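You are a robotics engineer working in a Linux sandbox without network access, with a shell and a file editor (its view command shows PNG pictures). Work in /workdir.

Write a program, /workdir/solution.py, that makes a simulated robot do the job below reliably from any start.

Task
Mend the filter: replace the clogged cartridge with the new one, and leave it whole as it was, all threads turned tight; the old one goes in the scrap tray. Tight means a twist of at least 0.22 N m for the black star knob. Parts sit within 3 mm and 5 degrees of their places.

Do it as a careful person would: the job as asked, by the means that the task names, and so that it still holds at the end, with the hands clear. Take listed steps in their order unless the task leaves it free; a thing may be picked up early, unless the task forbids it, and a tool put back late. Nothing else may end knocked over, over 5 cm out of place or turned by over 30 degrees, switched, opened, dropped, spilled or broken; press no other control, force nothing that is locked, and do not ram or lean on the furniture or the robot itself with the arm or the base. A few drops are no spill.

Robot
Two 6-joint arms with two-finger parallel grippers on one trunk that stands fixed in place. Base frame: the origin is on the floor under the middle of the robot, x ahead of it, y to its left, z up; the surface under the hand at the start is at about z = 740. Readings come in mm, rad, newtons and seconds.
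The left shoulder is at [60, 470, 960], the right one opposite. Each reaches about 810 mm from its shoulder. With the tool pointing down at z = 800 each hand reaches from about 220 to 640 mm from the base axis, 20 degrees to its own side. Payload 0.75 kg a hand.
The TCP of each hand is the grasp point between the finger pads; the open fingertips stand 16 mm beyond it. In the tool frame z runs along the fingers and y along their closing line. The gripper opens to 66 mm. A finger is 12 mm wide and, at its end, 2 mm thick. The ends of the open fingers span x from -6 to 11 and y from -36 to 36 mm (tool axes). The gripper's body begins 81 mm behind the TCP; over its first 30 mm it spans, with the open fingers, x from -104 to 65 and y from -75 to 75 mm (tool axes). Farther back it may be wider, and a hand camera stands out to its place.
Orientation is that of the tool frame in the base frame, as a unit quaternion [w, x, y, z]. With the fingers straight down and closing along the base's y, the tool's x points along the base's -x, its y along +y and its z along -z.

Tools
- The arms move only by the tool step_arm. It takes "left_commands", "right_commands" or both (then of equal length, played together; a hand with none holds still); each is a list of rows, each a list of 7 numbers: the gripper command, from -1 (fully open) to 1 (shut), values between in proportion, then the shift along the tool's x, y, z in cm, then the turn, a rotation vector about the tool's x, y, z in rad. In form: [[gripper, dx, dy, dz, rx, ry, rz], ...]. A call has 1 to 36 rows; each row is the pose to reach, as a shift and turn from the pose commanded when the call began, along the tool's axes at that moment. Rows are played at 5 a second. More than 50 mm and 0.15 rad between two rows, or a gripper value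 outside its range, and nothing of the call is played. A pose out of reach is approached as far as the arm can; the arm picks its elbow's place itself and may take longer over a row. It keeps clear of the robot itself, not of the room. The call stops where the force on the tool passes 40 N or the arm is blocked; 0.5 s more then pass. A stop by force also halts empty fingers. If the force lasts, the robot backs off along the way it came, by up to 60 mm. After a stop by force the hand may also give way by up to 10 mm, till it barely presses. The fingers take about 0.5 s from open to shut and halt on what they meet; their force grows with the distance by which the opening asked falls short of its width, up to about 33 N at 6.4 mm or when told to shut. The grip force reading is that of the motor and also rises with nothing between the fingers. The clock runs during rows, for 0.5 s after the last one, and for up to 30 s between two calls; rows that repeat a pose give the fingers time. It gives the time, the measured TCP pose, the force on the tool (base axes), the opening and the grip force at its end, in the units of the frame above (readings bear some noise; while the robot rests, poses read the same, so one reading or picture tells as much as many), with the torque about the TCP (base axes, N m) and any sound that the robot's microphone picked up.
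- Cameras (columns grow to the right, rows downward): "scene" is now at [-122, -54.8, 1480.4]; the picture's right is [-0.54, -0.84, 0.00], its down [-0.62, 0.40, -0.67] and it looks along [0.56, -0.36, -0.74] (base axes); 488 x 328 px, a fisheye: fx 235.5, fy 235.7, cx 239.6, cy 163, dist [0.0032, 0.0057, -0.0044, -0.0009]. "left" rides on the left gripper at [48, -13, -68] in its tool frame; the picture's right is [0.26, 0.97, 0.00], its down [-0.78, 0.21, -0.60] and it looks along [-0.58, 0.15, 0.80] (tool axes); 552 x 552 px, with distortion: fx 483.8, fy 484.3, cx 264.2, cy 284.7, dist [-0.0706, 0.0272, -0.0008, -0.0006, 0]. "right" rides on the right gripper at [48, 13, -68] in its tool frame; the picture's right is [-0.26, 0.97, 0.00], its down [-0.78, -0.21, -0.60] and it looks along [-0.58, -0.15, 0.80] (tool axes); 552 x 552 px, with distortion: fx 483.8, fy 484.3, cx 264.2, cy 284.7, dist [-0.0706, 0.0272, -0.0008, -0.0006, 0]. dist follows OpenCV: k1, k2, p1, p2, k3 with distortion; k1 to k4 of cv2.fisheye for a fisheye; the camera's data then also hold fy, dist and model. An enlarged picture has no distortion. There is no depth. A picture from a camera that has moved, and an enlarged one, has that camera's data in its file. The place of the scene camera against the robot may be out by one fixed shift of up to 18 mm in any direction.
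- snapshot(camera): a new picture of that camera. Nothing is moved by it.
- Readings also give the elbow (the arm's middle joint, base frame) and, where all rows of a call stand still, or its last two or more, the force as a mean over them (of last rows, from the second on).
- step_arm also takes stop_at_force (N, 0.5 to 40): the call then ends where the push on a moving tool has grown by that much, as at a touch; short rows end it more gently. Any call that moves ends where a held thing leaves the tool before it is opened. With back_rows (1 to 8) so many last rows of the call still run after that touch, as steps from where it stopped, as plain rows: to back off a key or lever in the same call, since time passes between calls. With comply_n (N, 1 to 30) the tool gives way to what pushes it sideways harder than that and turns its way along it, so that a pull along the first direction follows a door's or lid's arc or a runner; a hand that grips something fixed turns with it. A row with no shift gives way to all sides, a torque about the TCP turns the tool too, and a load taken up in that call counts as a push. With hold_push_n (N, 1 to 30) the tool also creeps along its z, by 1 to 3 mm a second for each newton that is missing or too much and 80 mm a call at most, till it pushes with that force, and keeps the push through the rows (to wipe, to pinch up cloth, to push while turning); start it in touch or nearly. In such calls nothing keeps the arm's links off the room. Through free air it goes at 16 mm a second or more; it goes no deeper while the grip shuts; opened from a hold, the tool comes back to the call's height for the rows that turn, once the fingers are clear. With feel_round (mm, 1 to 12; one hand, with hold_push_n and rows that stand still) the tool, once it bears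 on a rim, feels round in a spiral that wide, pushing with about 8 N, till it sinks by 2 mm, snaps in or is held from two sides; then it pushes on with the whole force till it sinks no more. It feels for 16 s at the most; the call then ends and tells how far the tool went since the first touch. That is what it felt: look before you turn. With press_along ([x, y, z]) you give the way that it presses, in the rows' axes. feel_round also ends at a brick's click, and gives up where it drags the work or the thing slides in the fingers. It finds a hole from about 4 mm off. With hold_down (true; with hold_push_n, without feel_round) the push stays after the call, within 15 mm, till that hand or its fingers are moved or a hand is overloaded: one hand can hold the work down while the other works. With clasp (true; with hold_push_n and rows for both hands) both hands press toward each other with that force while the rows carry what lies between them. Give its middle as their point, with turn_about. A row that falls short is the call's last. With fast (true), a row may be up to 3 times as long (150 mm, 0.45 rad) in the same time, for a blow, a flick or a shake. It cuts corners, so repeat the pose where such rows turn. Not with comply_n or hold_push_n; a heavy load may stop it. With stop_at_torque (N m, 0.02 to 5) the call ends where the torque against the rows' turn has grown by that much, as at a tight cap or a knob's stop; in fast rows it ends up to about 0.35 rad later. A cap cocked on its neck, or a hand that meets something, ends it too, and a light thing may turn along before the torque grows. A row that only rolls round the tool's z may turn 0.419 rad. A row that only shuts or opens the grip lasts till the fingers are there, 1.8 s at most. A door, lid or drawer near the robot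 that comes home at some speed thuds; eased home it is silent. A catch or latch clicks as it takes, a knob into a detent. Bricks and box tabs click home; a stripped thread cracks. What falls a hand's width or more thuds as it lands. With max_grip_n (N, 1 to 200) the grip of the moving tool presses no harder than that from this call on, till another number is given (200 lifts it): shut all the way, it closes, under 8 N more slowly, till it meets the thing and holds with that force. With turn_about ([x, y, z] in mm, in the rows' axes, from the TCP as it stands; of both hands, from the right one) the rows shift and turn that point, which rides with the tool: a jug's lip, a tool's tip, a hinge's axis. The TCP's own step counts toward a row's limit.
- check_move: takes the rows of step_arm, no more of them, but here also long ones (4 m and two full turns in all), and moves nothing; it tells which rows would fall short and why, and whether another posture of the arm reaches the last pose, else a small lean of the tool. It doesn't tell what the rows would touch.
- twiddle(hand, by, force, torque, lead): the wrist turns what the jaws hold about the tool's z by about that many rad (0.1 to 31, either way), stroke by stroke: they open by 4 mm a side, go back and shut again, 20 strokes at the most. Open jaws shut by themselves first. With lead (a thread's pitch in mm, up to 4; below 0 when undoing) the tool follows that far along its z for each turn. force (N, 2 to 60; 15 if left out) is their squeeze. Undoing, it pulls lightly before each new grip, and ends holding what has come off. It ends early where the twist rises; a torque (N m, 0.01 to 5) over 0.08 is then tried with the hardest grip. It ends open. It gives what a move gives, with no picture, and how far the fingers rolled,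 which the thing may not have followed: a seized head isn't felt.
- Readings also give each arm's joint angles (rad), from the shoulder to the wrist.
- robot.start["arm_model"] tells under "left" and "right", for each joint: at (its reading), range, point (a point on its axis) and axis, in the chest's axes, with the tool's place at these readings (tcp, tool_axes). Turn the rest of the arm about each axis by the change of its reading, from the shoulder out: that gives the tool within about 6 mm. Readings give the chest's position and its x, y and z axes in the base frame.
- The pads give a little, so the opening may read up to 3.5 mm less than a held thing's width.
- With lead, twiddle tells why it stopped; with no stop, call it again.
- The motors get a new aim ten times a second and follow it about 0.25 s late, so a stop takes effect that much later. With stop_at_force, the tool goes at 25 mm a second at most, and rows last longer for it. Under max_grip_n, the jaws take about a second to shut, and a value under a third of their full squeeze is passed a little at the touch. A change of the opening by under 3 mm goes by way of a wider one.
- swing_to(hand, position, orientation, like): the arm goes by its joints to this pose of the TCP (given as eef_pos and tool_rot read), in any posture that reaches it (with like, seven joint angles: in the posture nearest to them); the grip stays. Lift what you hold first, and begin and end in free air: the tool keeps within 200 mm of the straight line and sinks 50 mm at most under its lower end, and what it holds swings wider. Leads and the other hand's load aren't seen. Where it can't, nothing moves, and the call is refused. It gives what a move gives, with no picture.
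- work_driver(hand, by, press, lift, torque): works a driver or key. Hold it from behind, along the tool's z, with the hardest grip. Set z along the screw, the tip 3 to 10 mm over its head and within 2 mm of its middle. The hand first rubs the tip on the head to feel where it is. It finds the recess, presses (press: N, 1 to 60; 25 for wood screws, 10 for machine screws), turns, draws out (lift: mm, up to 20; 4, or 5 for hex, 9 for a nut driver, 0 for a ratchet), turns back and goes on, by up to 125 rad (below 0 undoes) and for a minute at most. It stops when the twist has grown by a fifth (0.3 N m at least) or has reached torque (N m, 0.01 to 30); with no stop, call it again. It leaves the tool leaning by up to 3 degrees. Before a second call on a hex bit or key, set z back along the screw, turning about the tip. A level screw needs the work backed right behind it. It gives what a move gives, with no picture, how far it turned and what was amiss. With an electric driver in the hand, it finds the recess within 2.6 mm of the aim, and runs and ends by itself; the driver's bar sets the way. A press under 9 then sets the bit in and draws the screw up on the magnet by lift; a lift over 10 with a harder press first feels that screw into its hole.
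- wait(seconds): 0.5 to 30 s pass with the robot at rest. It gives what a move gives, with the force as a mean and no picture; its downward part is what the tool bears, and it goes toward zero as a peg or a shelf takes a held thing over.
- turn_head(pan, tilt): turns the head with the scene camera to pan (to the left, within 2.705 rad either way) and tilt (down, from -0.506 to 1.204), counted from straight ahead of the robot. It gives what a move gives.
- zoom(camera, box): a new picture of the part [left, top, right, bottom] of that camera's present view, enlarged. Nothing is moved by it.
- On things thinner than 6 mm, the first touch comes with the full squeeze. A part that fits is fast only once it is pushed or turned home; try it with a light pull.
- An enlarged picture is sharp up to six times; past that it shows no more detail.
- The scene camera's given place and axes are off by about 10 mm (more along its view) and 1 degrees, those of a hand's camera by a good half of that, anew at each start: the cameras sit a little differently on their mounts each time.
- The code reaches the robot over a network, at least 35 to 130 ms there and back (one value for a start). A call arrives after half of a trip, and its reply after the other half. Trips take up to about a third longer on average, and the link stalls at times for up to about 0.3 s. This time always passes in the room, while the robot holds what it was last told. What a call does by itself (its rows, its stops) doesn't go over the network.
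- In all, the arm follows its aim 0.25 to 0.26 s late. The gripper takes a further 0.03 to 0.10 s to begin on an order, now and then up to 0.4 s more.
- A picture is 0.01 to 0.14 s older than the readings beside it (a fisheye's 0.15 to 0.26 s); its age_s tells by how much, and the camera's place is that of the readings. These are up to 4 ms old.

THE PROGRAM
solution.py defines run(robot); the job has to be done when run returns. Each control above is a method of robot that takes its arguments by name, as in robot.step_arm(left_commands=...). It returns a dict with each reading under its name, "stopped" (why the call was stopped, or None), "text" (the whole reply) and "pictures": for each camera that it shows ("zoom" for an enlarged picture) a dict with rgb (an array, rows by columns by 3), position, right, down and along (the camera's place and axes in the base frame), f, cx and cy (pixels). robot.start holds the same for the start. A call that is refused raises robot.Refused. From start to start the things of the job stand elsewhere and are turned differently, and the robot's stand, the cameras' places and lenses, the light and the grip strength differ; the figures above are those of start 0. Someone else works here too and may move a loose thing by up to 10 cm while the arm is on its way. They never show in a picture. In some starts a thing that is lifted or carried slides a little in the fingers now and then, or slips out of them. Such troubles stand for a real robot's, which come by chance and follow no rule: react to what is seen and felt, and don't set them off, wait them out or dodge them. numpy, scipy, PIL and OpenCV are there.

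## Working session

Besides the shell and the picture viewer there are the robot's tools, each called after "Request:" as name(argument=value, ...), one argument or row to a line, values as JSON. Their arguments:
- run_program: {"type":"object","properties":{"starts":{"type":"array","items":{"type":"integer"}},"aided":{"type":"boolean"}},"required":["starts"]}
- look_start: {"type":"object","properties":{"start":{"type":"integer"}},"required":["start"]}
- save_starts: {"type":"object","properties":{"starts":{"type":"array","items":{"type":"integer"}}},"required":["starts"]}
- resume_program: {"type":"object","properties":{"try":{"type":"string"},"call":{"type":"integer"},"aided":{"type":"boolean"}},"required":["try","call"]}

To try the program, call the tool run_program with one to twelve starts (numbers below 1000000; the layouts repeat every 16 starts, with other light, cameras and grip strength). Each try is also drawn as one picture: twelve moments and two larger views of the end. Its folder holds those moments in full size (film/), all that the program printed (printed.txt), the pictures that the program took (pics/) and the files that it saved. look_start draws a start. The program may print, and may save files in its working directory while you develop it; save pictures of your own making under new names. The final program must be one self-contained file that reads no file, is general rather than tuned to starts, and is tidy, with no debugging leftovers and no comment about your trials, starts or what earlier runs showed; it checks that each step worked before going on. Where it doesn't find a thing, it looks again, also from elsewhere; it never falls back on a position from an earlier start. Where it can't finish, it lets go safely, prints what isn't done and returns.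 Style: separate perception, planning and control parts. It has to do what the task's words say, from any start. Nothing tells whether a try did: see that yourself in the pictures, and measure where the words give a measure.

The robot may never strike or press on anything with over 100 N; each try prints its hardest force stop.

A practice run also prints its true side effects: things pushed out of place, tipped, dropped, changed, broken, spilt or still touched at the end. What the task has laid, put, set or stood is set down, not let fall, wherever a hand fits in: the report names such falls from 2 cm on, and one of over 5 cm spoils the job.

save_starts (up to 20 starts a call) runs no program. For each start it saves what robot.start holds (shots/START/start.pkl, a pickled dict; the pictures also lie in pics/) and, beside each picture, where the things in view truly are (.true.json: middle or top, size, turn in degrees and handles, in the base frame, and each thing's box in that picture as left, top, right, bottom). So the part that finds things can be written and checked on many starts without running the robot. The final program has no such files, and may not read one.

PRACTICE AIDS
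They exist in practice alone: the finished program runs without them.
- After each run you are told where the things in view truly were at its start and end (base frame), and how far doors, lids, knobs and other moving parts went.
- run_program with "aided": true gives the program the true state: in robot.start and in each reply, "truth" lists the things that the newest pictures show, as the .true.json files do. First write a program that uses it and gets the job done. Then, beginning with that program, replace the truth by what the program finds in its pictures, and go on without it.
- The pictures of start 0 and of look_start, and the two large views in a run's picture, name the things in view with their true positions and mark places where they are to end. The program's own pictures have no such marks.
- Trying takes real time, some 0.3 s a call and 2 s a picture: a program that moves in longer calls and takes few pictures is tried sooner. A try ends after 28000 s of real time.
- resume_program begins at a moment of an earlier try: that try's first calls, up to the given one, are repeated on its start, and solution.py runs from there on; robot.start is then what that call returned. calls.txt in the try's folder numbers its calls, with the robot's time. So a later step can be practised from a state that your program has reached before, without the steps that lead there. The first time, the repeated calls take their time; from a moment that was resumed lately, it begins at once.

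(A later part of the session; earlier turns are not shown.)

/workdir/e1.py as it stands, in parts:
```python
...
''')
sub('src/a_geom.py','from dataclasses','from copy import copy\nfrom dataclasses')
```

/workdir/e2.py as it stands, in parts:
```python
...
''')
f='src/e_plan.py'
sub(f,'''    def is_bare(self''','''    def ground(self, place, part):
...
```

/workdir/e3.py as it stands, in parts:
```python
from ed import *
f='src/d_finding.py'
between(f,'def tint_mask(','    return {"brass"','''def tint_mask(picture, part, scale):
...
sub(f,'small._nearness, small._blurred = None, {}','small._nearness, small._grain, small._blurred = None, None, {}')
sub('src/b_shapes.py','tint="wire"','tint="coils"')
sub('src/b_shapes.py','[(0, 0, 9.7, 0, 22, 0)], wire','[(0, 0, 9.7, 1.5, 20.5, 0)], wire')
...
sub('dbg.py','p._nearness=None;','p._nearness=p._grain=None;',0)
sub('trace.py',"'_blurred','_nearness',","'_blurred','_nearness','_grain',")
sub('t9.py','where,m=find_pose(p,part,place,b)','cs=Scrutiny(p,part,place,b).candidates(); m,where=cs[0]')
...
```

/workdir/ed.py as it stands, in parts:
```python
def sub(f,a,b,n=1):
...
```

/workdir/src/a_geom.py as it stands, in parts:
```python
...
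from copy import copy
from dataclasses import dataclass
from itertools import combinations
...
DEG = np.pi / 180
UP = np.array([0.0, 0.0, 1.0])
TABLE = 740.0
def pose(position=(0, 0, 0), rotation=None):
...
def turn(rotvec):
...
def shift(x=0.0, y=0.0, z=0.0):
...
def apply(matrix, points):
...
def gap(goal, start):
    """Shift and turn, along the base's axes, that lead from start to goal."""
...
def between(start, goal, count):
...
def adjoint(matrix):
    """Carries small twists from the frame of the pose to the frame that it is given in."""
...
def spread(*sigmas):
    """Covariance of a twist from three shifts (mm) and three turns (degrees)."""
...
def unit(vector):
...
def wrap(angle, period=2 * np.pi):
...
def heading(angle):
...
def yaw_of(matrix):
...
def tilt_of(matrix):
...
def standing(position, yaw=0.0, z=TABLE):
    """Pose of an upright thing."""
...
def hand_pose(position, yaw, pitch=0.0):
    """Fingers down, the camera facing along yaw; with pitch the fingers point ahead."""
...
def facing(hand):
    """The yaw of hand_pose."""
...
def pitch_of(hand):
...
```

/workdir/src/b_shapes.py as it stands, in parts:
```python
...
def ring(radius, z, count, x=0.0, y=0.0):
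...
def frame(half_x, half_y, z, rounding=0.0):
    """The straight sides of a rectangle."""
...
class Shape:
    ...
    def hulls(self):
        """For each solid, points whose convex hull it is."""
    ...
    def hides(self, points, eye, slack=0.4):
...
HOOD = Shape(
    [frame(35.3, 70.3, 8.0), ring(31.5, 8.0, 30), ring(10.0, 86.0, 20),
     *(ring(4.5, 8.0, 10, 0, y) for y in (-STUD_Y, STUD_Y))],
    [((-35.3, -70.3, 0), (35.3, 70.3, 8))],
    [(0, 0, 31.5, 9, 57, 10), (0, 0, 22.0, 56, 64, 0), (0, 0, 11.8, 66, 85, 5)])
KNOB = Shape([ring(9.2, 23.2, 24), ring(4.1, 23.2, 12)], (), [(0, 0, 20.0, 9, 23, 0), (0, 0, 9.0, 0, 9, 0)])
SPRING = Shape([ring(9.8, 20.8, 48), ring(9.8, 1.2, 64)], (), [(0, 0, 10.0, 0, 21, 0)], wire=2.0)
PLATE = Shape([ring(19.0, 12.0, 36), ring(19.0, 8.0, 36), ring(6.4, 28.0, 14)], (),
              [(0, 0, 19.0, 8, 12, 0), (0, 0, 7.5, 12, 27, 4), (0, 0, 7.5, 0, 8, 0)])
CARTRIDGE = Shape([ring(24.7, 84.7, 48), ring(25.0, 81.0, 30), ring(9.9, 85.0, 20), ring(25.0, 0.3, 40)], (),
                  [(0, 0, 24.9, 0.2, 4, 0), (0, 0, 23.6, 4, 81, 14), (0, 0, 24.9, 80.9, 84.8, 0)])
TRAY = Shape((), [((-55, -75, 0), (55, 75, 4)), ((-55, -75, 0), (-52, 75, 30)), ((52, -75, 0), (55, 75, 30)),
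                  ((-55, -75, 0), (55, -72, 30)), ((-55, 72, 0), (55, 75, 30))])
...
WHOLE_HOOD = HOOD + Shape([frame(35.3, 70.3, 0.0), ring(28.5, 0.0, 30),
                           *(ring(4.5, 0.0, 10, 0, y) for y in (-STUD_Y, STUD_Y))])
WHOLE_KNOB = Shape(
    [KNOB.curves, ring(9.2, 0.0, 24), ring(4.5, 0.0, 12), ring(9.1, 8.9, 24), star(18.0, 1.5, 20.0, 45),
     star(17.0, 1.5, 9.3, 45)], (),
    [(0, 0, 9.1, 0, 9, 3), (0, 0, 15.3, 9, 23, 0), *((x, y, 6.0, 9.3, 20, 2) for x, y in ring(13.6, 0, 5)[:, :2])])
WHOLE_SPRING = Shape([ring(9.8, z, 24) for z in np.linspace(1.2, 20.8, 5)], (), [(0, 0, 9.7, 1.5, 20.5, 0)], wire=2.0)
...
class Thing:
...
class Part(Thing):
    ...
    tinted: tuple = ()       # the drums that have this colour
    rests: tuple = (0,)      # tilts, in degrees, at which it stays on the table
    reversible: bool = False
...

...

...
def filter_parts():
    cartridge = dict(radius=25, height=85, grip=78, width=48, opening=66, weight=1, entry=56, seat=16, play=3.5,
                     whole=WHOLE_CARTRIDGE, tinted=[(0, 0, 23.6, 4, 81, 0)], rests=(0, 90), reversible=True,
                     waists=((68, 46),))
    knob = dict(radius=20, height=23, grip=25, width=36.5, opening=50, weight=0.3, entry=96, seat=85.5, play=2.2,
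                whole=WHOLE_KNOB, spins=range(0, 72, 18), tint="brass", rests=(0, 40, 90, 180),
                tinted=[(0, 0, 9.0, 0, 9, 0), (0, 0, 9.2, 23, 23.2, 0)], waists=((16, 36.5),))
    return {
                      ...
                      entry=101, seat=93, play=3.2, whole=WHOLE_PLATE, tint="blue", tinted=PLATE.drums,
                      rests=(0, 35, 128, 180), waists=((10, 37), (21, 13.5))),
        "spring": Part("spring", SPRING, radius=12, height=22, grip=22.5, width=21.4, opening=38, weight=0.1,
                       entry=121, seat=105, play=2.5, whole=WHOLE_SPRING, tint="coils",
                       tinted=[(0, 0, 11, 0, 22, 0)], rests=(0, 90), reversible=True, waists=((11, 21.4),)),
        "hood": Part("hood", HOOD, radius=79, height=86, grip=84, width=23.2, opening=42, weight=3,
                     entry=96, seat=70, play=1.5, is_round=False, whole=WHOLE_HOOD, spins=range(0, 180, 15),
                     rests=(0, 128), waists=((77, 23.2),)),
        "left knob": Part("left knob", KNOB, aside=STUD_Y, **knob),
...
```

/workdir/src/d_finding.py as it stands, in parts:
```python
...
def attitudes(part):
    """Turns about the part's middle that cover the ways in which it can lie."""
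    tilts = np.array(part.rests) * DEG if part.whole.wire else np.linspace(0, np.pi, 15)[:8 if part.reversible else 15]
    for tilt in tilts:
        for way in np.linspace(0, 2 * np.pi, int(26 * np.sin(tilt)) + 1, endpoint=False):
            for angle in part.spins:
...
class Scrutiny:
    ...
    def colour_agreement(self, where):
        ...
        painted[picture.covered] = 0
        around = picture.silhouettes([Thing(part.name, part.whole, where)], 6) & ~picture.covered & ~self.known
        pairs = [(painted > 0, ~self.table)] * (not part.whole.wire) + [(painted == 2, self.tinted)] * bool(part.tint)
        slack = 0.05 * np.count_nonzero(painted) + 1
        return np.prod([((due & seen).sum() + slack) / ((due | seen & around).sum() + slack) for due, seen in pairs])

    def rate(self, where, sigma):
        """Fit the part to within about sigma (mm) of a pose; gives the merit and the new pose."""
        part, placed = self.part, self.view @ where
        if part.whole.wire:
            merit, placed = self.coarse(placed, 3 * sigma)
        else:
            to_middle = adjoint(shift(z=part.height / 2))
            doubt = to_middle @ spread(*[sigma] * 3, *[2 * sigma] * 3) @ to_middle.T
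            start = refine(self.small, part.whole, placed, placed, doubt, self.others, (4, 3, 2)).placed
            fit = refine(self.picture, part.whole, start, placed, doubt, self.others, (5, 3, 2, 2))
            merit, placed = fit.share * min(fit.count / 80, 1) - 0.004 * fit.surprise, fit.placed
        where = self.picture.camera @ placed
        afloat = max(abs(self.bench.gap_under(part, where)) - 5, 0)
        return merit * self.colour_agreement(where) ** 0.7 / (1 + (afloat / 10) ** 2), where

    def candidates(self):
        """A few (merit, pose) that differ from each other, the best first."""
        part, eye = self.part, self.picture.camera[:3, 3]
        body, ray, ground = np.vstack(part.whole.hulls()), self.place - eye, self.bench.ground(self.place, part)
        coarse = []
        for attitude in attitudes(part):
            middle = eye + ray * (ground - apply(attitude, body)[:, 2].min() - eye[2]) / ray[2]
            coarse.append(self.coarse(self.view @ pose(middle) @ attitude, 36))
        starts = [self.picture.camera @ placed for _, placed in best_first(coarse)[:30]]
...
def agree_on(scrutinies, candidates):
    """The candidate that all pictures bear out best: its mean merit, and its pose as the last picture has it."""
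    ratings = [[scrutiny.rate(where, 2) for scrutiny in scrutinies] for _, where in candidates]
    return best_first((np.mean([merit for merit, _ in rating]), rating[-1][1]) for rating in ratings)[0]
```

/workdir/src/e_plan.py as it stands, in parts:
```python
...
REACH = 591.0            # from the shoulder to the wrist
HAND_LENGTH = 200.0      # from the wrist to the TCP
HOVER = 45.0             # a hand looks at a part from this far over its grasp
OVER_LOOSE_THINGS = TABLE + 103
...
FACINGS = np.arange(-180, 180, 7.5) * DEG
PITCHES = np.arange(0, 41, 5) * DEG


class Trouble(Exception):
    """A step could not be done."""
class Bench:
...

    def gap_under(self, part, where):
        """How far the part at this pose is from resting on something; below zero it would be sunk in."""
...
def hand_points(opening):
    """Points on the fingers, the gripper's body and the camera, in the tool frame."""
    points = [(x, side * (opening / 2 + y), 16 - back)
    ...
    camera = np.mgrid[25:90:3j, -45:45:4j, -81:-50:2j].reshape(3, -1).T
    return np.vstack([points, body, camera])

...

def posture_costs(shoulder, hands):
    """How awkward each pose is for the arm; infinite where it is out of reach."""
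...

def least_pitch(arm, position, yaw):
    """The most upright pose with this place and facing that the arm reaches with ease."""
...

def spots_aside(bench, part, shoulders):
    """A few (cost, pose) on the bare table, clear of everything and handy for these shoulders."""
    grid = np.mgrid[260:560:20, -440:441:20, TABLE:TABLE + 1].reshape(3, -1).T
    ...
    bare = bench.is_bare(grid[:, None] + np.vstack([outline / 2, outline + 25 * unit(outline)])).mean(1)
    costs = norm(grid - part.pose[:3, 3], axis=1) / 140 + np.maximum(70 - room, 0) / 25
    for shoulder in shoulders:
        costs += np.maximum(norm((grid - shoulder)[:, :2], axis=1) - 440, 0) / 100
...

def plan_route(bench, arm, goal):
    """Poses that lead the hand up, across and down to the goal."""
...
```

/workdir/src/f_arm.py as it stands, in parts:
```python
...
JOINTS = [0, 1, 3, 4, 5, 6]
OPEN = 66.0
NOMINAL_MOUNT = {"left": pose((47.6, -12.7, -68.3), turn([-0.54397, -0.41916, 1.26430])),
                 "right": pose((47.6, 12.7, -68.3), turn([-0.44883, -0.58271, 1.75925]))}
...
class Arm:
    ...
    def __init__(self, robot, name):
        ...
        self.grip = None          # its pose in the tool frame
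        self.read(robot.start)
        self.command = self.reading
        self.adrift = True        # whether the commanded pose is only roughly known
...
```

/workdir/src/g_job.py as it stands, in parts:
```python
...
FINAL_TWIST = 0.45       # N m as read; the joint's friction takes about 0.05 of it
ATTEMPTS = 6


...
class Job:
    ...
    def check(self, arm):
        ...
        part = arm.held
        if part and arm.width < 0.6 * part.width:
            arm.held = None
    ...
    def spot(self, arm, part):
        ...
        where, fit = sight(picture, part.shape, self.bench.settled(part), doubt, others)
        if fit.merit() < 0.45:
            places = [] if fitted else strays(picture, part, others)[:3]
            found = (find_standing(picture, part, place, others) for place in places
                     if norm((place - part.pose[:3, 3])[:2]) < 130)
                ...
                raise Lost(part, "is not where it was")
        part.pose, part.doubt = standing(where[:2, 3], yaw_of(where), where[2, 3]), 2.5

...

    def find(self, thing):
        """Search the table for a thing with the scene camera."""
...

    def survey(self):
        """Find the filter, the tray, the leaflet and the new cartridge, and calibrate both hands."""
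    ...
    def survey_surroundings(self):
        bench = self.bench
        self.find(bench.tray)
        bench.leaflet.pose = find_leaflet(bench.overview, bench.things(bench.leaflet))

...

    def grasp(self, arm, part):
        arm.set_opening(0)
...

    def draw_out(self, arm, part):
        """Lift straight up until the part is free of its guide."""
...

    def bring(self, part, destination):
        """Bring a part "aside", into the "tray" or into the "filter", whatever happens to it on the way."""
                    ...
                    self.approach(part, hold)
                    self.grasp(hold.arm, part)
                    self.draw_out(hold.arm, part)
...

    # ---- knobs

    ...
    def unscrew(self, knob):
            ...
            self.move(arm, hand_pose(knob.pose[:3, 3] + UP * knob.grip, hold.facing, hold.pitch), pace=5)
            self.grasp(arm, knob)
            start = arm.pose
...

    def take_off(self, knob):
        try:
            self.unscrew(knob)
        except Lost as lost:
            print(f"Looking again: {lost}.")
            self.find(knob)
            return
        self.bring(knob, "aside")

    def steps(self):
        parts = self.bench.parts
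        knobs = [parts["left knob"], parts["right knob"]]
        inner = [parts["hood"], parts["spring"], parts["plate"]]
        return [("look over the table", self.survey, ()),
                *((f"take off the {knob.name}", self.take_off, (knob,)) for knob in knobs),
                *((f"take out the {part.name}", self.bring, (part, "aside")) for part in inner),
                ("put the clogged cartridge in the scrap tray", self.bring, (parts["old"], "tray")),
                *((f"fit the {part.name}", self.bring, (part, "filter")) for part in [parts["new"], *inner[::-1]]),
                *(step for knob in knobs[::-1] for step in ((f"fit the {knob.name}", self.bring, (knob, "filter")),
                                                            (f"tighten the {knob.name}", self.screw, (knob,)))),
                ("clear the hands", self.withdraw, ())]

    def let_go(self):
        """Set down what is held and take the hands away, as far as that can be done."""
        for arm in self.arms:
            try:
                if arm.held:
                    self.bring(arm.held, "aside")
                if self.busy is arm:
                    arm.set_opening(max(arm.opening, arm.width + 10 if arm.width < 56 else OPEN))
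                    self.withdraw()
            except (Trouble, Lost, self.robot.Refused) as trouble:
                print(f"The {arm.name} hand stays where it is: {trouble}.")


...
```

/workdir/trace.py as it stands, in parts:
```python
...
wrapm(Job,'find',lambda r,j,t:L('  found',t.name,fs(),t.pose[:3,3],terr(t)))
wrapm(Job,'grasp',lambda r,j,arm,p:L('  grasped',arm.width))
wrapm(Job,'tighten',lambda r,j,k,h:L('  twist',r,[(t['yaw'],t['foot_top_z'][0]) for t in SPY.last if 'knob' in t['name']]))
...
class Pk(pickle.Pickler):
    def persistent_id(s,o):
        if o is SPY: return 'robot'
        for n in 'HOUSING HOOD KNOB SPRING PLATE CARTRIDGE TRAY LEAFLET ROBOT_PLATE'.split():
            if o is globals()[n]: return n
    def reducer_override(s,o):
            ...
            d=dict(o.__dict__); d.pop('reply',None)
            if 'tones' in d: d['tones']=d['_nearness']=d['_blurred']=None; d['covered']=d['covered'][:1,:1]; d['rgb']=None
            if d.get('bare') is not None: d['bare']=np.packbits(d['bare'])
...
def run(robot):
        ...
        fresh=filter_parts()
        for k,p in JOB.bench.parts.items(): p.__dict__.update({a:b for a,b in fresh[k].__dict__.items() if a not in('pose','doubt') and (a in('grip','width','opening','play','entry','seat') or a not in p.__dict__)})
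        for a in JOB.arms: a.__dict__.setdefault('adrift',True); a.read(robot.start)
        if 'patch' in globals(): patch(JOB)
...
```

```bash
cd /workdir && cat > e4.py <<'E'
from ed import *
f='src/b_shapes.py'
sub(f,'''    rests: tuple = (0,)      # tilts, in degrees, at which it stays on the table''','''    rests: tuple = ()        # ranges of tilt, in degrees, in which it can be let go on the table''')
sub(f,'''tinted=[(0, 0, 23.6, 4, 81, 0)], rests=(0, 90), reversible=True,
                     waists=((68, 46),))''','''tinted=[(0, 0, 23.6, 4, 81, 0)], reversible=True,
                     rests=((0, 12), (85, 95)), waists=((68, 47),))''')
sub(f,'rests=(0, 40, 90, 180),\n','rests=((0, 15), (35, 55), (80, 103), (170, 180)),\n')
sub(f,'rests=(0, 35, 128, 180), waists','rests=((0, 15), (30, 52), (115, 138), (170, 180)), waists')
sub(f,'''tinted=[(0, 0, 11, 0, 22, 0)], rests=(0, 90), reversible=True, waists=((11, 21.4),)),''','''tinted=[(0, 0, 11, 0, 22, 0)], reversible=True, rests=((0, 18), (80, 100)),
                       waists=((11, 21.4),)),''')
sub(f,'rests=(0, 128)','rests=((0, 35), (120, 135))')
f='src/d_finding.py'
sub(f,'''    tilts = np.array(part.rests) * DEG if part.whole.wire else np.linspace(0, np.pi, 15)[:8 if part.reversible else 15]
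    for tilt in tilts:
''','''    tilts = np.linspace(0, np.pi, 3 if part.whole.wire else 15)
    for tilt in tilts[:len(tilts) // 2 + 1] if part.reversible else tilts:
''')
between(f,'    def rate(self','    def candidates','''    def rate(self, where, sigma):
        """Fit the part to within about sigma (mm) of a pose; gives the merit and the new pose."""
        picture, part, placed = self.picture, self.part, self.view @ where
        if part.whole.wire:
            score, placed = self.coarse(placed, 3 * sigma)
            merit = min(1.5 * score, 1)
        else:
            to_middle = adjoint(shift(z=part.height / 2))
            doubt = to_middle @ spread(*[sigma] * 3, *[2 * sigma] * 3) @ to_middle.T
            start = refine(self.small, part.whole, placed, placed, doubt, self.others, (4, 3, 2)).placed
            fit = refine(picture, part.whole, start, placed, doubt, self.others, (5, 3, 2, 2))
            merit, placed = fit.merit(), fit.placed
        where = picture.camera @ placed
        shown = len(visible_edges(picture, part.whole, placed, self.others)[0])
        afloat = max(abs(self.bench.gap_under(part, where)) - 5, 0)
        return merit * min(shown / 60, 1) * self.colour_agreement(where) ** 0.7 / (1 + (afloat / 10) ** 2), where

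    def follow(self, where):
        """Like rate, for a pose that may be some way off in the picture."""
        shifted = self.picture.camera @ self.coarse(self.view @ where, 24)[1]
        return best_first([self.rate(where, 3), self.rate(shifted, 3)])[0]

''')
sub(f,'''        around = picture.silhouettes([Thing(part.name, part.whole, where)], 6) & ~picture.covered & ~self.known
        pairs = [(painted > 0, ~self.table)] * (not part.whole.wire) + [(painted == 2, self.tinted)] * bool(part.tint)
        slack = 0.05 * np.count_nonzero(painted) + 1
        return np.prod([((due & seen).sum() + slack) / ((due | seen & around).sum() + slack) for due, seen in pairs])
''','''        body = painted > 0
        around = picture.silhouettes([Thing(part.name, part.whole, where)], 6) & ~picture.covered
        pairs = [(painted == 2, self.tinted)] if part.tint else []
        if not part.whole.wire:
            around &= ~self.known
            pairs.append((body, ~self.table))
        slack = 0.05 * body.sum() + 1
        agreement = np.prod([((due & seen).sum() + slack) / ((due | seen & around).sum() + slack) for due, seen in pairs])
        if part.tint in ("pale", "") and norm(gap(where, self.bench.seat_of(part))[:3]) > 6:
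            # Pale and grey pixels prove little in front of other things.
            agreement *= min(0.3 + 2 * (body & ~self.known).sum() / (body.sum() + 1), 1)
        return agreement
''')
sub(f,'scrutiny.rate(where, 2) for','scrutiny.rate(where, 2.5) for')

f='src/e_plan.py'
sub(f,'''HAND_LENGTH =''','''UPPER_ARM, FOREARM = 306.0, 300.0
HAND_LENGTH =''')
sub(f,'''PITCHES = np.arange(0, 41, 5) * DEG
''','''PITCHES = np.arange(0, 41, 5) * DEG
PINCH = np.array([3.5, 0, 9])     # where in the tool frame a fallen part is held
STAND_OFF = 55.0         # a hand looks at a fallen part from this far behind its grasp
''')
sub(f,'''    def gap_under(''','''    def stands_free(self, part):
        """Whether the part stands upright on the table with room all round it."""
        points = apply(part.pose, np.vstack(part.shape.hulls()))
        return tilt_of(part.pose) < DEG and part.pose[2, 3] < TABLE + 3.5 and self.room(points, part).min() > 20

    def gap_under(''')
sub(f,'''    return np.vstack([points, body, camera])''','''    wrist = np.mgrid[-45:45:2j, -45:45:2j, -240:-160:2j].reshape(3, -1).T
    return np.vstack([points, body, camera, wrist])''')
sub(f,'''"""Points on the fingers, the gripper's body and the camera, in the tool frame."""''','''"""Points on the fingers, the gripper's body, the camera and the wrist, in the tool frame."""''')
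between(f,'def posture_costs','def least_pitch','''def wrist_angles(shoulder, hands):
    """For each pose: the wrist's place from the shoulder, the forearm's roll, and the wrist's bend and roll."""
    y_axes, z_axes = hands[:, :3, 1], hands[:, :3, 2]
    wrists = hands[:, :3, 3] - HAND_LENGTH * z_axes - shoulder
    stretch = norm(wrists, axis=1)
    slope = np.arcsin(wrists[:, 2] / stretch) - np.arccos(
        np.clip((FOREARM ** 2 + stretch ** 2 - UPPER_ARM ** 2) / (2 * FOREARM * stretch), -1, 1))
    outward = unit(wrists * [1, 1, 0])
    forearms = np.cos(slope)[:, None] * outward + np.sin(slope)[:, None] * UP
    level, hinges = np.cross(UP, outward), unit(np.cross(forearms, z_axes))

    def angle(start, end, axis):
        return np.arctan2((np.cross(start, end) * axis).sum(1), (start * end).sum(1))

    return wrists, angle(level, hinges, forearms), angle(forearms, z_axes, hinges), angle(hinges, y_axes, z_axes)


def posture_costs(shoulder, hands):
    """How awkward each pose is for the arm; infinite where it is out of reach."""
    wrists, forearm_roll, bend, roll = wrist_angles(shoulder, np.array(hands))
    stretch = norm(wrists, axis=1)
    costs = (0.5 * (np.maximum(stretch - 540, 0) / 50) ** 2 + 0.2 * roll ** 2 + 0.3 * forearm_roll ** 2
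             + (np.maximum(np.abs(bend - 1.25) - 0.6, 0) / 0.25) ** 2)
    beyond = ((stretch > REACH) | (norm(wrists[:, :2], axis=1) < 150) | (np.abs(roll) > 2.8)
              | (np.abs(forearm_roll) > 2.1) | (bend < 0.3) | (bend > 2.08))
    return np.where(beyond, np.inf, costs)


''')
sub(f,'''    costs = norm(grid - part.pose[:3, 3], axis=1) / 140 + np.maximum(70 - room, 0) / 25
''','''    costs = norm(grid - part.pose[:3, 3], axis=1) / 140 + np.maximum(wanted - room, 0) / 25
''')
sub(f,'def spots_aside(bench, part, shoulders):','def spots_aside(bench, part, shoulders, wanted=70.0):')
sub(f,'clear of everything and handy for these shoulders."""','with the wanted room and handy for these shoulders."""')
between(f,'def plan_route',None,'''def plan_view(bench, arms, place, busy, earlier=()):
    """The arm and its pose for a clear look at the place, from another side than the earlier cameras."""
    views = []
    points = hand_points(OPEN)
    targets = place + ring(12, 0, 6)[:, :3]
    for arm in arms:
        hands = np.array([hand_pose(place, yaw, pitch * DEG) for yaw in FACINGS[::2] for pitch in (-30, -15, 0, 12)])
        cameras = hands @ arm.mount
        sights = cameras[:, :3, 2]
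        drops = cameras[:, 2, 3] - np.array([apply(hand, points)[:, 2].min() for hand in hands])
        distances = np.maximum((OVER_LOOSE_THINGS + 5 + drops - place[2]) / -sights[:, 2], 200)
        eyes = place - sights * distances[:, None]
        hands[:, :3, 3] += eyes - cameras[:, :3, 3]
        costs = posture_costs(arm.shoulder, hands) + 1.0 * (arm is not busy) + 3 * np.abs(sights[:, 2] + 0.88)
        for camera in earlier:
            costs += np.maximum(sights @ unit(place - camera[:3, 3]) - 0.7, 0) * 15
        for i in np.flatnonzero(np.isfinite(costs)):
            hidden = np.any([thing.shape.hides(apply(inv(thing.pose), targets), apply(inv(thing.pose), eyes[i]))
                             for thing in bench.things()], 0)
            if clearance(bench, [hands[i]], points)[0] > 15:
                views.append((-costs[i] - 6 * hidden.mean(), arm, hands[i]))
    return best_first(views)[0][1:] if views else (None, None)


def hidden_places(bench, near):
    """Places from which to look over all of the table that the scene camera does not show bare."""
    cell = np.mgrid[-70:71:14, -70:71:14, :1].reshape(3, -1).T
    grid = np.mgrid[240:620:150, -525:526:150, TABLE:TABLE + 1].reshape(3, -1).T
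    return sorted((place + UP * 10 for place in grid if bench.is_bare(place + cell).mean() < 0.98),
                  key=lambda place: norm(place - near))


@dataclass
class Regrasp:
    """How an arm takes a fallen part and puts it down nearer to upright."""
    cost: float = np.inf
    arm: object = None
    waist: tuple = ()
    opening: float = 0.0
    pick: np.ndarray = None
    put: np.ndarray = None


def pinching(point, yaw, pitch):
    return hand_pose(point, yaw, pitch) @ pose(-PINCH)


def pinches(bench, arms, part):
    """All the ways to take the part by a waist with the fingers closing across its axis."""
    axis = part.pose[:3, 2]
    lean = np.arctan2(axis[1], axis[0])
    yaws = [yaw for yaw in lean + np.arange(0, 360, 10) * DEG if abs(axis @ heading(yaw + np.pi / 2)) < 0.2]
    waists = [*part.waists, *((part.height - height, width) for height, width in part.waists if part.reversible)]
    for index, (height, width) in enumerate(waists):
        hands = np.array([pinching(apply(part.pose, UP * height), yaw, pitch * DEG)
                          for yaw in yaws for pitch in range(-50, 51, 5)])
        room = clearance(bench, hands, hand_points(width + 5))
        for opening in (min(width + 18, OPEN), width + 9):
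            points = hand_points(opening)
            swept = np.vstack([points - UP * back for back in (0, 8, 25)] + [hand_points(OPEN) - UP * STAND_OFF])
            usable = np.flatnonzero(room > -1)
            free = clearance(bench, hands[usable], swept, part) if len(usable) else ()
            for hand, space in zip(hands[usable], free):
                ends = [hand, hand @ shift(z=-STAND_OFF), shift(z=90) @ hand]
                cost = (np.maximum(6 - space, 0) / 3 + 4 * abs(axis @ hand[:3, 1]) + (18 + width - opening) / 9
                        + 3 * (index % len(part.waists)))
                for arm in arms if space > 0 else ():
                    yield (Regrasp(cost + posture_costs(arm.shoulder, ends).max(), arm, (height, width), opening, hand),
                           index >= len(part.waists))


def put_pitches(part, pick, reversed_):
    """(cost, pitch, height of the TCP) of the ways to put down what was taken with this pose."""
    grip = inv(pick) @ part.pose
    body, hand = apply(grip, np.vstack(part.whole.hulls())), hand_points(OPEN)
    for pitch in np.arange(-65, 76, 4) * DEG:
        rise = hand_pose((0, 0, 0), 0, pitch)[2, :3]
        tilt = np.arccos(np.clip(rise @ grip[:3, 2] * (-1 if reversed_ else 1), -1, 1)) / DEG
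        height = -(body @ rise).min()
        room = height + np.min(hand @ rise - 3 * (hand[:, 2] < -40))
        if room > -1 and any(low <= tilt <= high for low, high in part.rests):
            yield tilt / 8 + 4 * (tilt > part.rests[0][1]) + max(5 - room, 0) / 4, pitch, height


def plan_righting(bench, arms, part):
    """The regrasp that brings a fallen part nearest to standing upright in a free place."""
    options = []
    for regrasp, reversed_ in pinches(bench, arms, part):
        if np.isfinite(regrasp.cost):
            options += [(regrasp.cost + cost, regrasp, pitch, height)
                        for cost, pitch, height in put_pitches(part, regrasp.pick, reversed_)]
    spots = {arm: spots_aside(bench, part, [arm.shoulder], 100) for arm in arms}
    best, known = Regrasp(), {}
    for cost, regrasp, pitch, height in sorted(options, key=lambda option: option[0]):
        if cost > best.cost:
            break
        arm = regrasp.arm
        key = arm, pitch, round(height / 5)
        if key not in known and spots[arm]:
            hands = np.array([hand_pose(spot[:3, 3] + UP * height, yaw, pitch)
                              for _, spot in spots[arm] for yaw in FACINGS[::2]])
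            costs = np.max([posture_costs(arm.shoulder, ends)
                            for ends in (hands, hands @ shift(z=-STAND_OFF), shift(z=90) @ hands)], 0)
            points = np.vstack([hand_points(OPEN), hand_points(OPEN) - UP * STAND_OFF])
            room = bench.room(np.array([apply(hand, points) for hand in hands]), part).min(1)
            costs += np.repeat([extra for extra, _ in spots[arm]], len(FACINGS[::2])) / 3
            costs += np.where(room < 10, np.inf, np.maximum(30 - room, 0) / 10)
            known[key] = costs.min(), hands[costs.argmin()]
        extra, put = known.get(key, (np.inf, None))
        if cost + extra < best.cost:
            best = replace(regrasp, cost=cost + extra, put=put)
    return best


def plan_route(bench, arm, goal):
    """Poses that lead the hand up, across and down to the goal."""
    start, points = arm.pose, hand_points(max(arm.width, arm.opening))
    if arm.held:
        points = np.vstack([points, apply(arm.grip, np.vstack(arm.held.shape.hulls()))])
    step = gap(goal, start)
    if norm(step[:2]) < 25 and norm(step[3:]) < 0.3:
        level = max(start[2, 3], goal[2, 3])
        return [shift(z=level - end[2, 3]) @ end for end in (start, goal)] + [goal]
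    # The hand swivels the way that does not wind up its wrist.
    outward = [np.arctan2(*(apply(end, -UP * HAND_LENGTH) - arm.shoulder)[1::-1]) for end in (start, goal)]
    yaw = np.mean([way + wrap(facing(end) - way) for way, end in zip(outward, (start, goal))])
    routes = []
    for level in np.arange(OVER_LOOSE_THINGS, TABLE + 250, 8):
        up, over = (shift(z=max(level - apply(end, points)[:, 2].min(), 0)) @ end for end in (start, goal))
        count = int(norm(step[:3]) / 30 + norm(step[3:]) / 0.3) + 2
        ways = []
        for share in (1, 0.5, 0):
            middle = hand_pose((up + over)[:3, 3] / 2, yaw, share * (pitch_of(start) + pitch_of(goal)) / 2)
            middle = shift(z=max(level - apply(middle, points)[:, 2].min(), 0)) @ middle
            across = [up, *between(up, middle, count), *between(middle, over, count)]
            ways.append((posture_costs(arm.shoulder, [shift(z=-12) @ hand for hand in across]).max(), middle, across))
        awkward, middle, across = next((way for way in ways if np.isfinite(way[0])), ways[0])
        if routes and not np.isfinite(awkward):
            continue
        routes.append((clearance(bench, across, points, arm.held).min(), [up, middle, over, goal]))
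        if routes[-1][0] >= 16:
            break
    room, route = best_first(routes)[0]
    if room < 4:
        raise Trouble(f"there is no clear way for the {arm.name} hand")
    return route
''')
sub('src/a_geom.py','import dataclass','import dataclass, replace')
sub('src/f_arm.py','OPEN = 66.0\n','')
sub(f,'HOVER = 45.0 ','OPEN = 66.0              # the full opening of the fingers\nHOVER = 45.0 ')

f='src/g_job.py'
sub(f,'''        if part and arm.width < 0.6 * part.width:''','''        if part and (arm.width < 0.6 * arm.held_width or "left the tool" in (arm.stopped or "")):''')
sub('src/f_arm.py','''        self.read(robot.start)
''','''        self.held_width = 0.0
        self.read(robot.start)
''')
between(f,'''        if fit.merit() < 0.45:
            places''','        part.pose, part.doubt = standing(where','''        if fit.merit() < 0.45:
            raise Lost(part, "is not where it was")
''')
between(f,'    def find(self, thing)','    def survey(self)','''    def find_tray(self):
        for _ in range(3):
            tray = find_tray(self.take_overview())
            if tray is not None:
                self.bench.tray.pose = tray
                return
        raise Trouble("the scrap tray cannot be found")

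    def view(self, place, earlier=()):
        """A hand's picture of the place, from another side than the earlier ones; None if no hand gets there."""
        arm, hand = plan_view(self.bench, self.arms, place, self.busy, [picture.camera for picture in earlier])
        if arm is None:
            return None
        self.travel(arm, hand, OPEN)
        return self.look(arm)

    def examine(self, part, place):
        """Look for the part round the place; what seems to be it has to hold up from a second side."""
        bench = self.bench
        picture = self.view(place)
        if picture is None:
            return 0.0, None
        scrutinies = [Scrutiny(picture, part, clue, bench) for clue in [place, *clues(picture, part, bench)[:2]]]
        candidates = best_first(sum((scrutiny.candidates() for scrutiny in scrutinies), []))[:4]
        if not candidates or candidates[0][0] < FAINT:
            return 0.0, None
        middle = apply(candidates[0][1], UP * part.height / 2)
        pictures = [picture] if norm(middle - place) < 50 else []
        for _ in range(2 - len(pictures)):
            pictures += filter(None, [self.view(middle, pictures)])
        scrutinies = [Scrutiny(each, part, middle, bench) for each in pictures or [picture]]
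        return agree_on(scrutinies, candidates + scrutinies[-1].candidates())

    def find(self, part):
        """Search for a part: where the scene camera shows something, where it was, then all over the table."""
        bench = self.bench
        seat = bench.seat_of(part)
        last = (seat if part.pose is None else part.pose)[:3, 3]
        # The part may have fallen into its place, so the hands keep clear of that.
        part.pose = None if part is bench.parts["new"] and bench.is_fitted(bench.parts["old"]) else shift(z=12) @ seat
        self.find_tray()
        places = [*clues(bench.overview, part, bench)[:3], apply(seat, UP * part.height / 2), *hidden_places(bench, last)]
        found = []
        for place in places:
            found = best_first([*found, self.examine(part, place)])
            if found[0][0] > SURE:
                break
        merit, where = found[0]
        if merit < FAINT:
            raise Trouble(f"the {part.name} cannot be found")
        if part.reversible and where[2, 2] < 0:
            where = where @ pose(UP * part.height, turn([np.pi, 0, 0]))
        foot = apply(where, UP * part.height / 2) - UP * part.height / 2
        part.pose = standing(foot, yaw_of(where), foot[2]) if tilt_of(where) < 6 * DEG else where
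        part.doubt = 4.0

    def recover(self, lost):
        print(f"Looking again: {lost}.")
        if lost.thing is self.bench.tray:
            self.find_tray()
        else:
            self.find(lost.thing)

''')
sub(f,'        self.find(bench.tray)\n','        self.find_tray()\n')
sub(f,'ATTEMPTS = 6\n','ATTEMPTS = 12\nFAINT, SURE = 0.2, 0.45  # merits of a sighting that is worth a second look, and of one that ends a search\n')
between(f,'    def grasp(self','    def draw_out','''    def grasp(self, arm, part, height, width):
        """Shut the fingers on the part, which is that wide at that height."""
        opening = arm.opening
        arm.set_opening(0)
        if abs(arm.width - width) > 3.5:
            arm.set_opening(opening)
            raise Lost(part, "was not gripped")
        grip = inv(arm.pose) @ part.pose
        arm.held, arm.held_width, arm.grip = part, width, shift(y=-apply(grip, UP * height)[1]) @ grip

''')
sub(f,'self.grasp(hold.arm, part)','self.grasp(hold.arm, part, part.grip, part.width)')
sub(f,'self.grasp(arm, knob)','self.grasp(arm, knob, knob.grip, knob.width)')
between(f,'    def bring(self','    # ---- knobs','''    def follow(self, arm, part):
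        """Look at a fallen part and note how it lies."""
        merit, where = Scrutiny(self.look(arm), part, part.middle(), self.bench).follow(part.pose)
        if merit < FAINT:
            raise Lost(part, "is not where it was")
        part.pose = where

    def take_fallen(self, part, plan):
        arm, (height, width) = plan.arm, plan.waist

        def behind(distance):
            return pinching(apply(part.pose, UP * height), facing(plan.pick), pitch_of(plan.pick)) @ shift(z=-distance)

        self.travel(arm, behind(STAND_OFF), OPEN)
        try:
            self.follow(arm, part)
            self.move(arm, behind(STAND_OFF - 10), behind(22), pace=8, opening=plan.opening)
            self.follow(arm, part)
            arm.settle(behind(20), 1.5, pace=4)
            self.move(arm, behind(0), pace=4)
            arm.settle(behind(0), 1.5, pace=4)
            self.grasp(arm, part, height, width)
        except Lost:
            self.move(arm, arm.pose @ shift(z=-25), pace=8)
            raise
        raised = shift(z=6) @ arm.pose
        self.move(arm, raised, raised @ shift(z=-30), pace=6)

    def right(self, part):
        """Take a fallen part and put it down in a free place, upright or at least nearer to it."""
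        plan = plan_righting(self.bench, self.arms, part)
        if not np.isfinite(plan.cost):
            raise Trouble(f"no hand can get at the {part.name}")
        arm = plan.arm
        self.take_fallen(part, plan)
        lowest = apply(plan.put @ arm.grip, np.vstack(part.whole.hulls()))[:, 2].min()
        put = shift(z=TABLE - lowest) @ plan.put
        self.travel(arm, shift(z=30) @ put)
        self.move(arm, shift(z=8) @ put, pace=8)
        self.move(arm, shift(z=-3) @ put, pace=3, push=0.5)
        arm.held = None
        arm.set_opening(min(plan.waist[1] + 25, OPEN))
        self.move(arm, shift(z=3) @ arm.pose @ shift(z=-20), arm.pose @ shift(z=-STAND_OFF), pace=7)
        self.find(part)

    def plan_leg(self, part, destination):
        """Where the part goes next on its way to the destination, and with which hold."""
        bench = self.bench
        targets = {"aside": lambda arm: spots_aside(bench, part, [arm.shoulder]),
                   "between": lambda arm: spots_aside(bench, part, [each.shoulder for each in self.arms]),
                   "tray": lambda arm: [(0, bench.tray.pose @ shift(z=TRAY_FLOOR))],
                   "filter": lambda arm: [(0, bench.seat_of(part))]}
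        if tilt_of(part.pose) < 6 * DEG or any(arm.held is part for arm in self.arms):
            for leg in (destination, "between"):
                hold = plan_carry(bench, self.arms, part, targets[leg])
                if np.isfinite(hold.cost):
                    return leg, hold
        return None, None

    def bring(self, part, destination):
        """Bring a part "aside", into the "tray" or into the "filter", whatever happens to it on the way."""
        for _ in range(ATTEMPTS):
            try:
                leg, hold = self.plan_leg(part, destination)
                if hold is None:
                    self.right(part)
                else:
                    if hold.arm.held is not part:
                        self.approach(part, hold)
                        self.grasp(hold.arm, part, part.grip, part.width)
                        self.draw_out(hold.arm, part)
                    (self.insert if leg == "filter" else self.set_down)(part, hold)
                if leg == destination:
                    return
            except Lost as lost:
                self.recover(lost)
            if destination == "aside" and self.bench.stands_free(part):
                return
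        raise Trouble(f"the {part.name} keeps getting away")

''')
between(f,'    def take_off(self','    def let_go','''    def take_off(self, knob):
        for _ in range(3):
            try:
                self.unscrew(knob)
            except Lost as lost:
                self.recover(lost)
                if self.bench.is_fitted(knob):
                    continue
            return self.bring(knob, "aside")
        raise Trouble(f"the {knob.name} does not come off")

    def put_on(self, knob):
        for _ in range(3):
            if not self.bench.is_fitted(knob):
                self.bring(knob, "filter")
            try:
                return self.screw(knob)
            except Lost as lost:
                self.recover(lost)
        raise Trouble(f"the {knob.name} does not stay on its stud")

    def steps(self):
        parts = self.bench.parts
        knobs = [parts["left knob"], parts["right knob"]]
        inner = [parts["hood"], parts["spring"], parts["plate"]]
        return [("look over the table", self.survey, ()),
                *((f"take off the {knob.name}", self.take_off, (knob,)) for knob in knobs),
                *((f"take out the {part.name}", self.bring, (part, "aside")) for part in inner),
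                ("put the clogged cartridge in the scrap tray", self.bring, (parts["old"], "tray")),
                *((f"fit the {part.name}", self.bring, (part, "filter")) for part in [parts["new"], *inner[::-1]]),
                *((f"screw on the {knob.name}", self.put_on, (knob,)) for knob in knobs[::-1]),
                ("clear the hands", self.withdraw, ())]

''')
f='trace.py'
sub(f,"wrapm(Job,'grasp',lambda r,j,arm,p:L('  grasped',arm.width))","""wrapm(Job,'grasp',lambda r,j,arm,p,*a:L('  grasped',arm.width,terr(p)))
wrapm(Job,'examine',lambda r,j,p,pl:L('  examine',pl,'%.2f'%r[0],'' if r[1] is None else '%s tilt %.0f'%(apply(r[1],UP*p.height/2),tilt_of(r[1])/DEG)))
wrapm(Job,'follow',lambda r,j,arm,p:L('   follow tilt %.0f'%(tilt_of(p.pose)/DEG),terr(p)))
wrapm(Job,'take_fallen',None,lambda j,p,h:L('  RIGHT',p.name,'tilt %.0f'%(tilt_of(p.pose)/DEG),h.arm.name,'cost %.1f pitch %.0f -> %.0f facing %.0f -> %.0f'%(h.cost,*[f(x)/DEG for f in (pitch_of,facing) for x in (h.pick,h.put)]),h.waist,h.opening,h.put[:3,3],'to tilt %.0f'%(tilt_of(h.put@inv(h.pick)@p.pose)/DEG)))""")
sub(f,"'HOUSING HOOD KNOB SPRING PLATE CARTRIDGE TRAY LEAFLET ROBOT_PLATE'","'HOUSING HOOD KNOB SPRING PLATE CARTRIDGE TRAY LEAFLET ROBOT_PLATE WHOLE_HOOD WHOLE_KNOB WHOLE_SPRING WHOLE_PLATE WHOLE_CARTRIDGE'")
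sub(f,"d['tones']=d['_nearness']=","d['tones']=d['_grain']=d['_nearness']=")
sub(f,"(a in('grip','width','opening','play','entry','seat') or a not in p.__dict__)","True")
sub(f,"a.__dict__.setdefault('adrift',True);","a.__dict__.setdefault('adrift',True); a.__dict__.setdefault('held_width',0);")
E
python e4.py && ./lib.sh && cat t5.py | head -50
```

```text
from lib import *
import json
class FA:
    held=None
    def __init__(s,n): s.name=n; s.side=SIDES[n]; s.shoulder=np.array([60,470*s.side,960.])
arms=[FA(n) for n in SIDES]
def hs(h): return 'NONE' if not np.isfinite(h.cost) else '%s %.1f p%.0f f%.0f'%(h.arm.name[0],h.cost,h.pitch/DEG,h.facing/DEG)+('' if h.target is None else '>(%d,%d)%.0f'%(*h.target[:2,3],h.last_facing/DEG))
for s in (0,1,3,4,6,8,10,11,12,13,14,15):
    t0=time.time(); p=unkeep('runs/018_start%d/z.pkl'%s); T={t['name']:t for t in json.load(open('shots/%d/pics/000_scene.true.json'%s))['things'] if 'centre' in t}
    w=find_filter(p); F=standing(T['filter hood']['centre']); p.camera=F@inv(w)@p.camera
    b=Bench(); b.housing.pose=F; b.overview=p; b.bare=table_mask(p)[0]; b.tray.pose=find_tray(p)
    for k,q in b.parts.items(): q.pose=F@shift(0,q.aside,78 if q.aside else q.seat)
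    b.parts['new'].pose=standing(T['cartridge']['centre']); b.leaflet.pose=find_leaflet(p,b.things()); out=[]
    for k in('left knob','right knob'): out.append('T:'+hs(plan_turning(b,arms,b.parts[k])))
    for k in('left knob','right knob','hood','spring','plate','old'):
        q=b.parts[k]; h=plan_carry(b,arms,q,(lambda a:spots_aside(b,q,[a.shoulder])) if k!='old' else lambda a:[(0,b.tray.pose@shift(z=4))]); out.append(k[0]+':'+hs(h)); q.pose=h.target
    for k in('new','plate','spring','hood'):
        q=b.parts[k]; h=plan_carry(b,arms,q,lambda a:[(0,b.seat_of(q))]); out.append(k[0]+':'+hs(h).split('>')[0]+'>%.0f'%(h.last_facing/DEG)); q.pose=h.target
    print(s,F[:2,3],' | '.join(out),'%.0fs'%(time.time()-t0))
```

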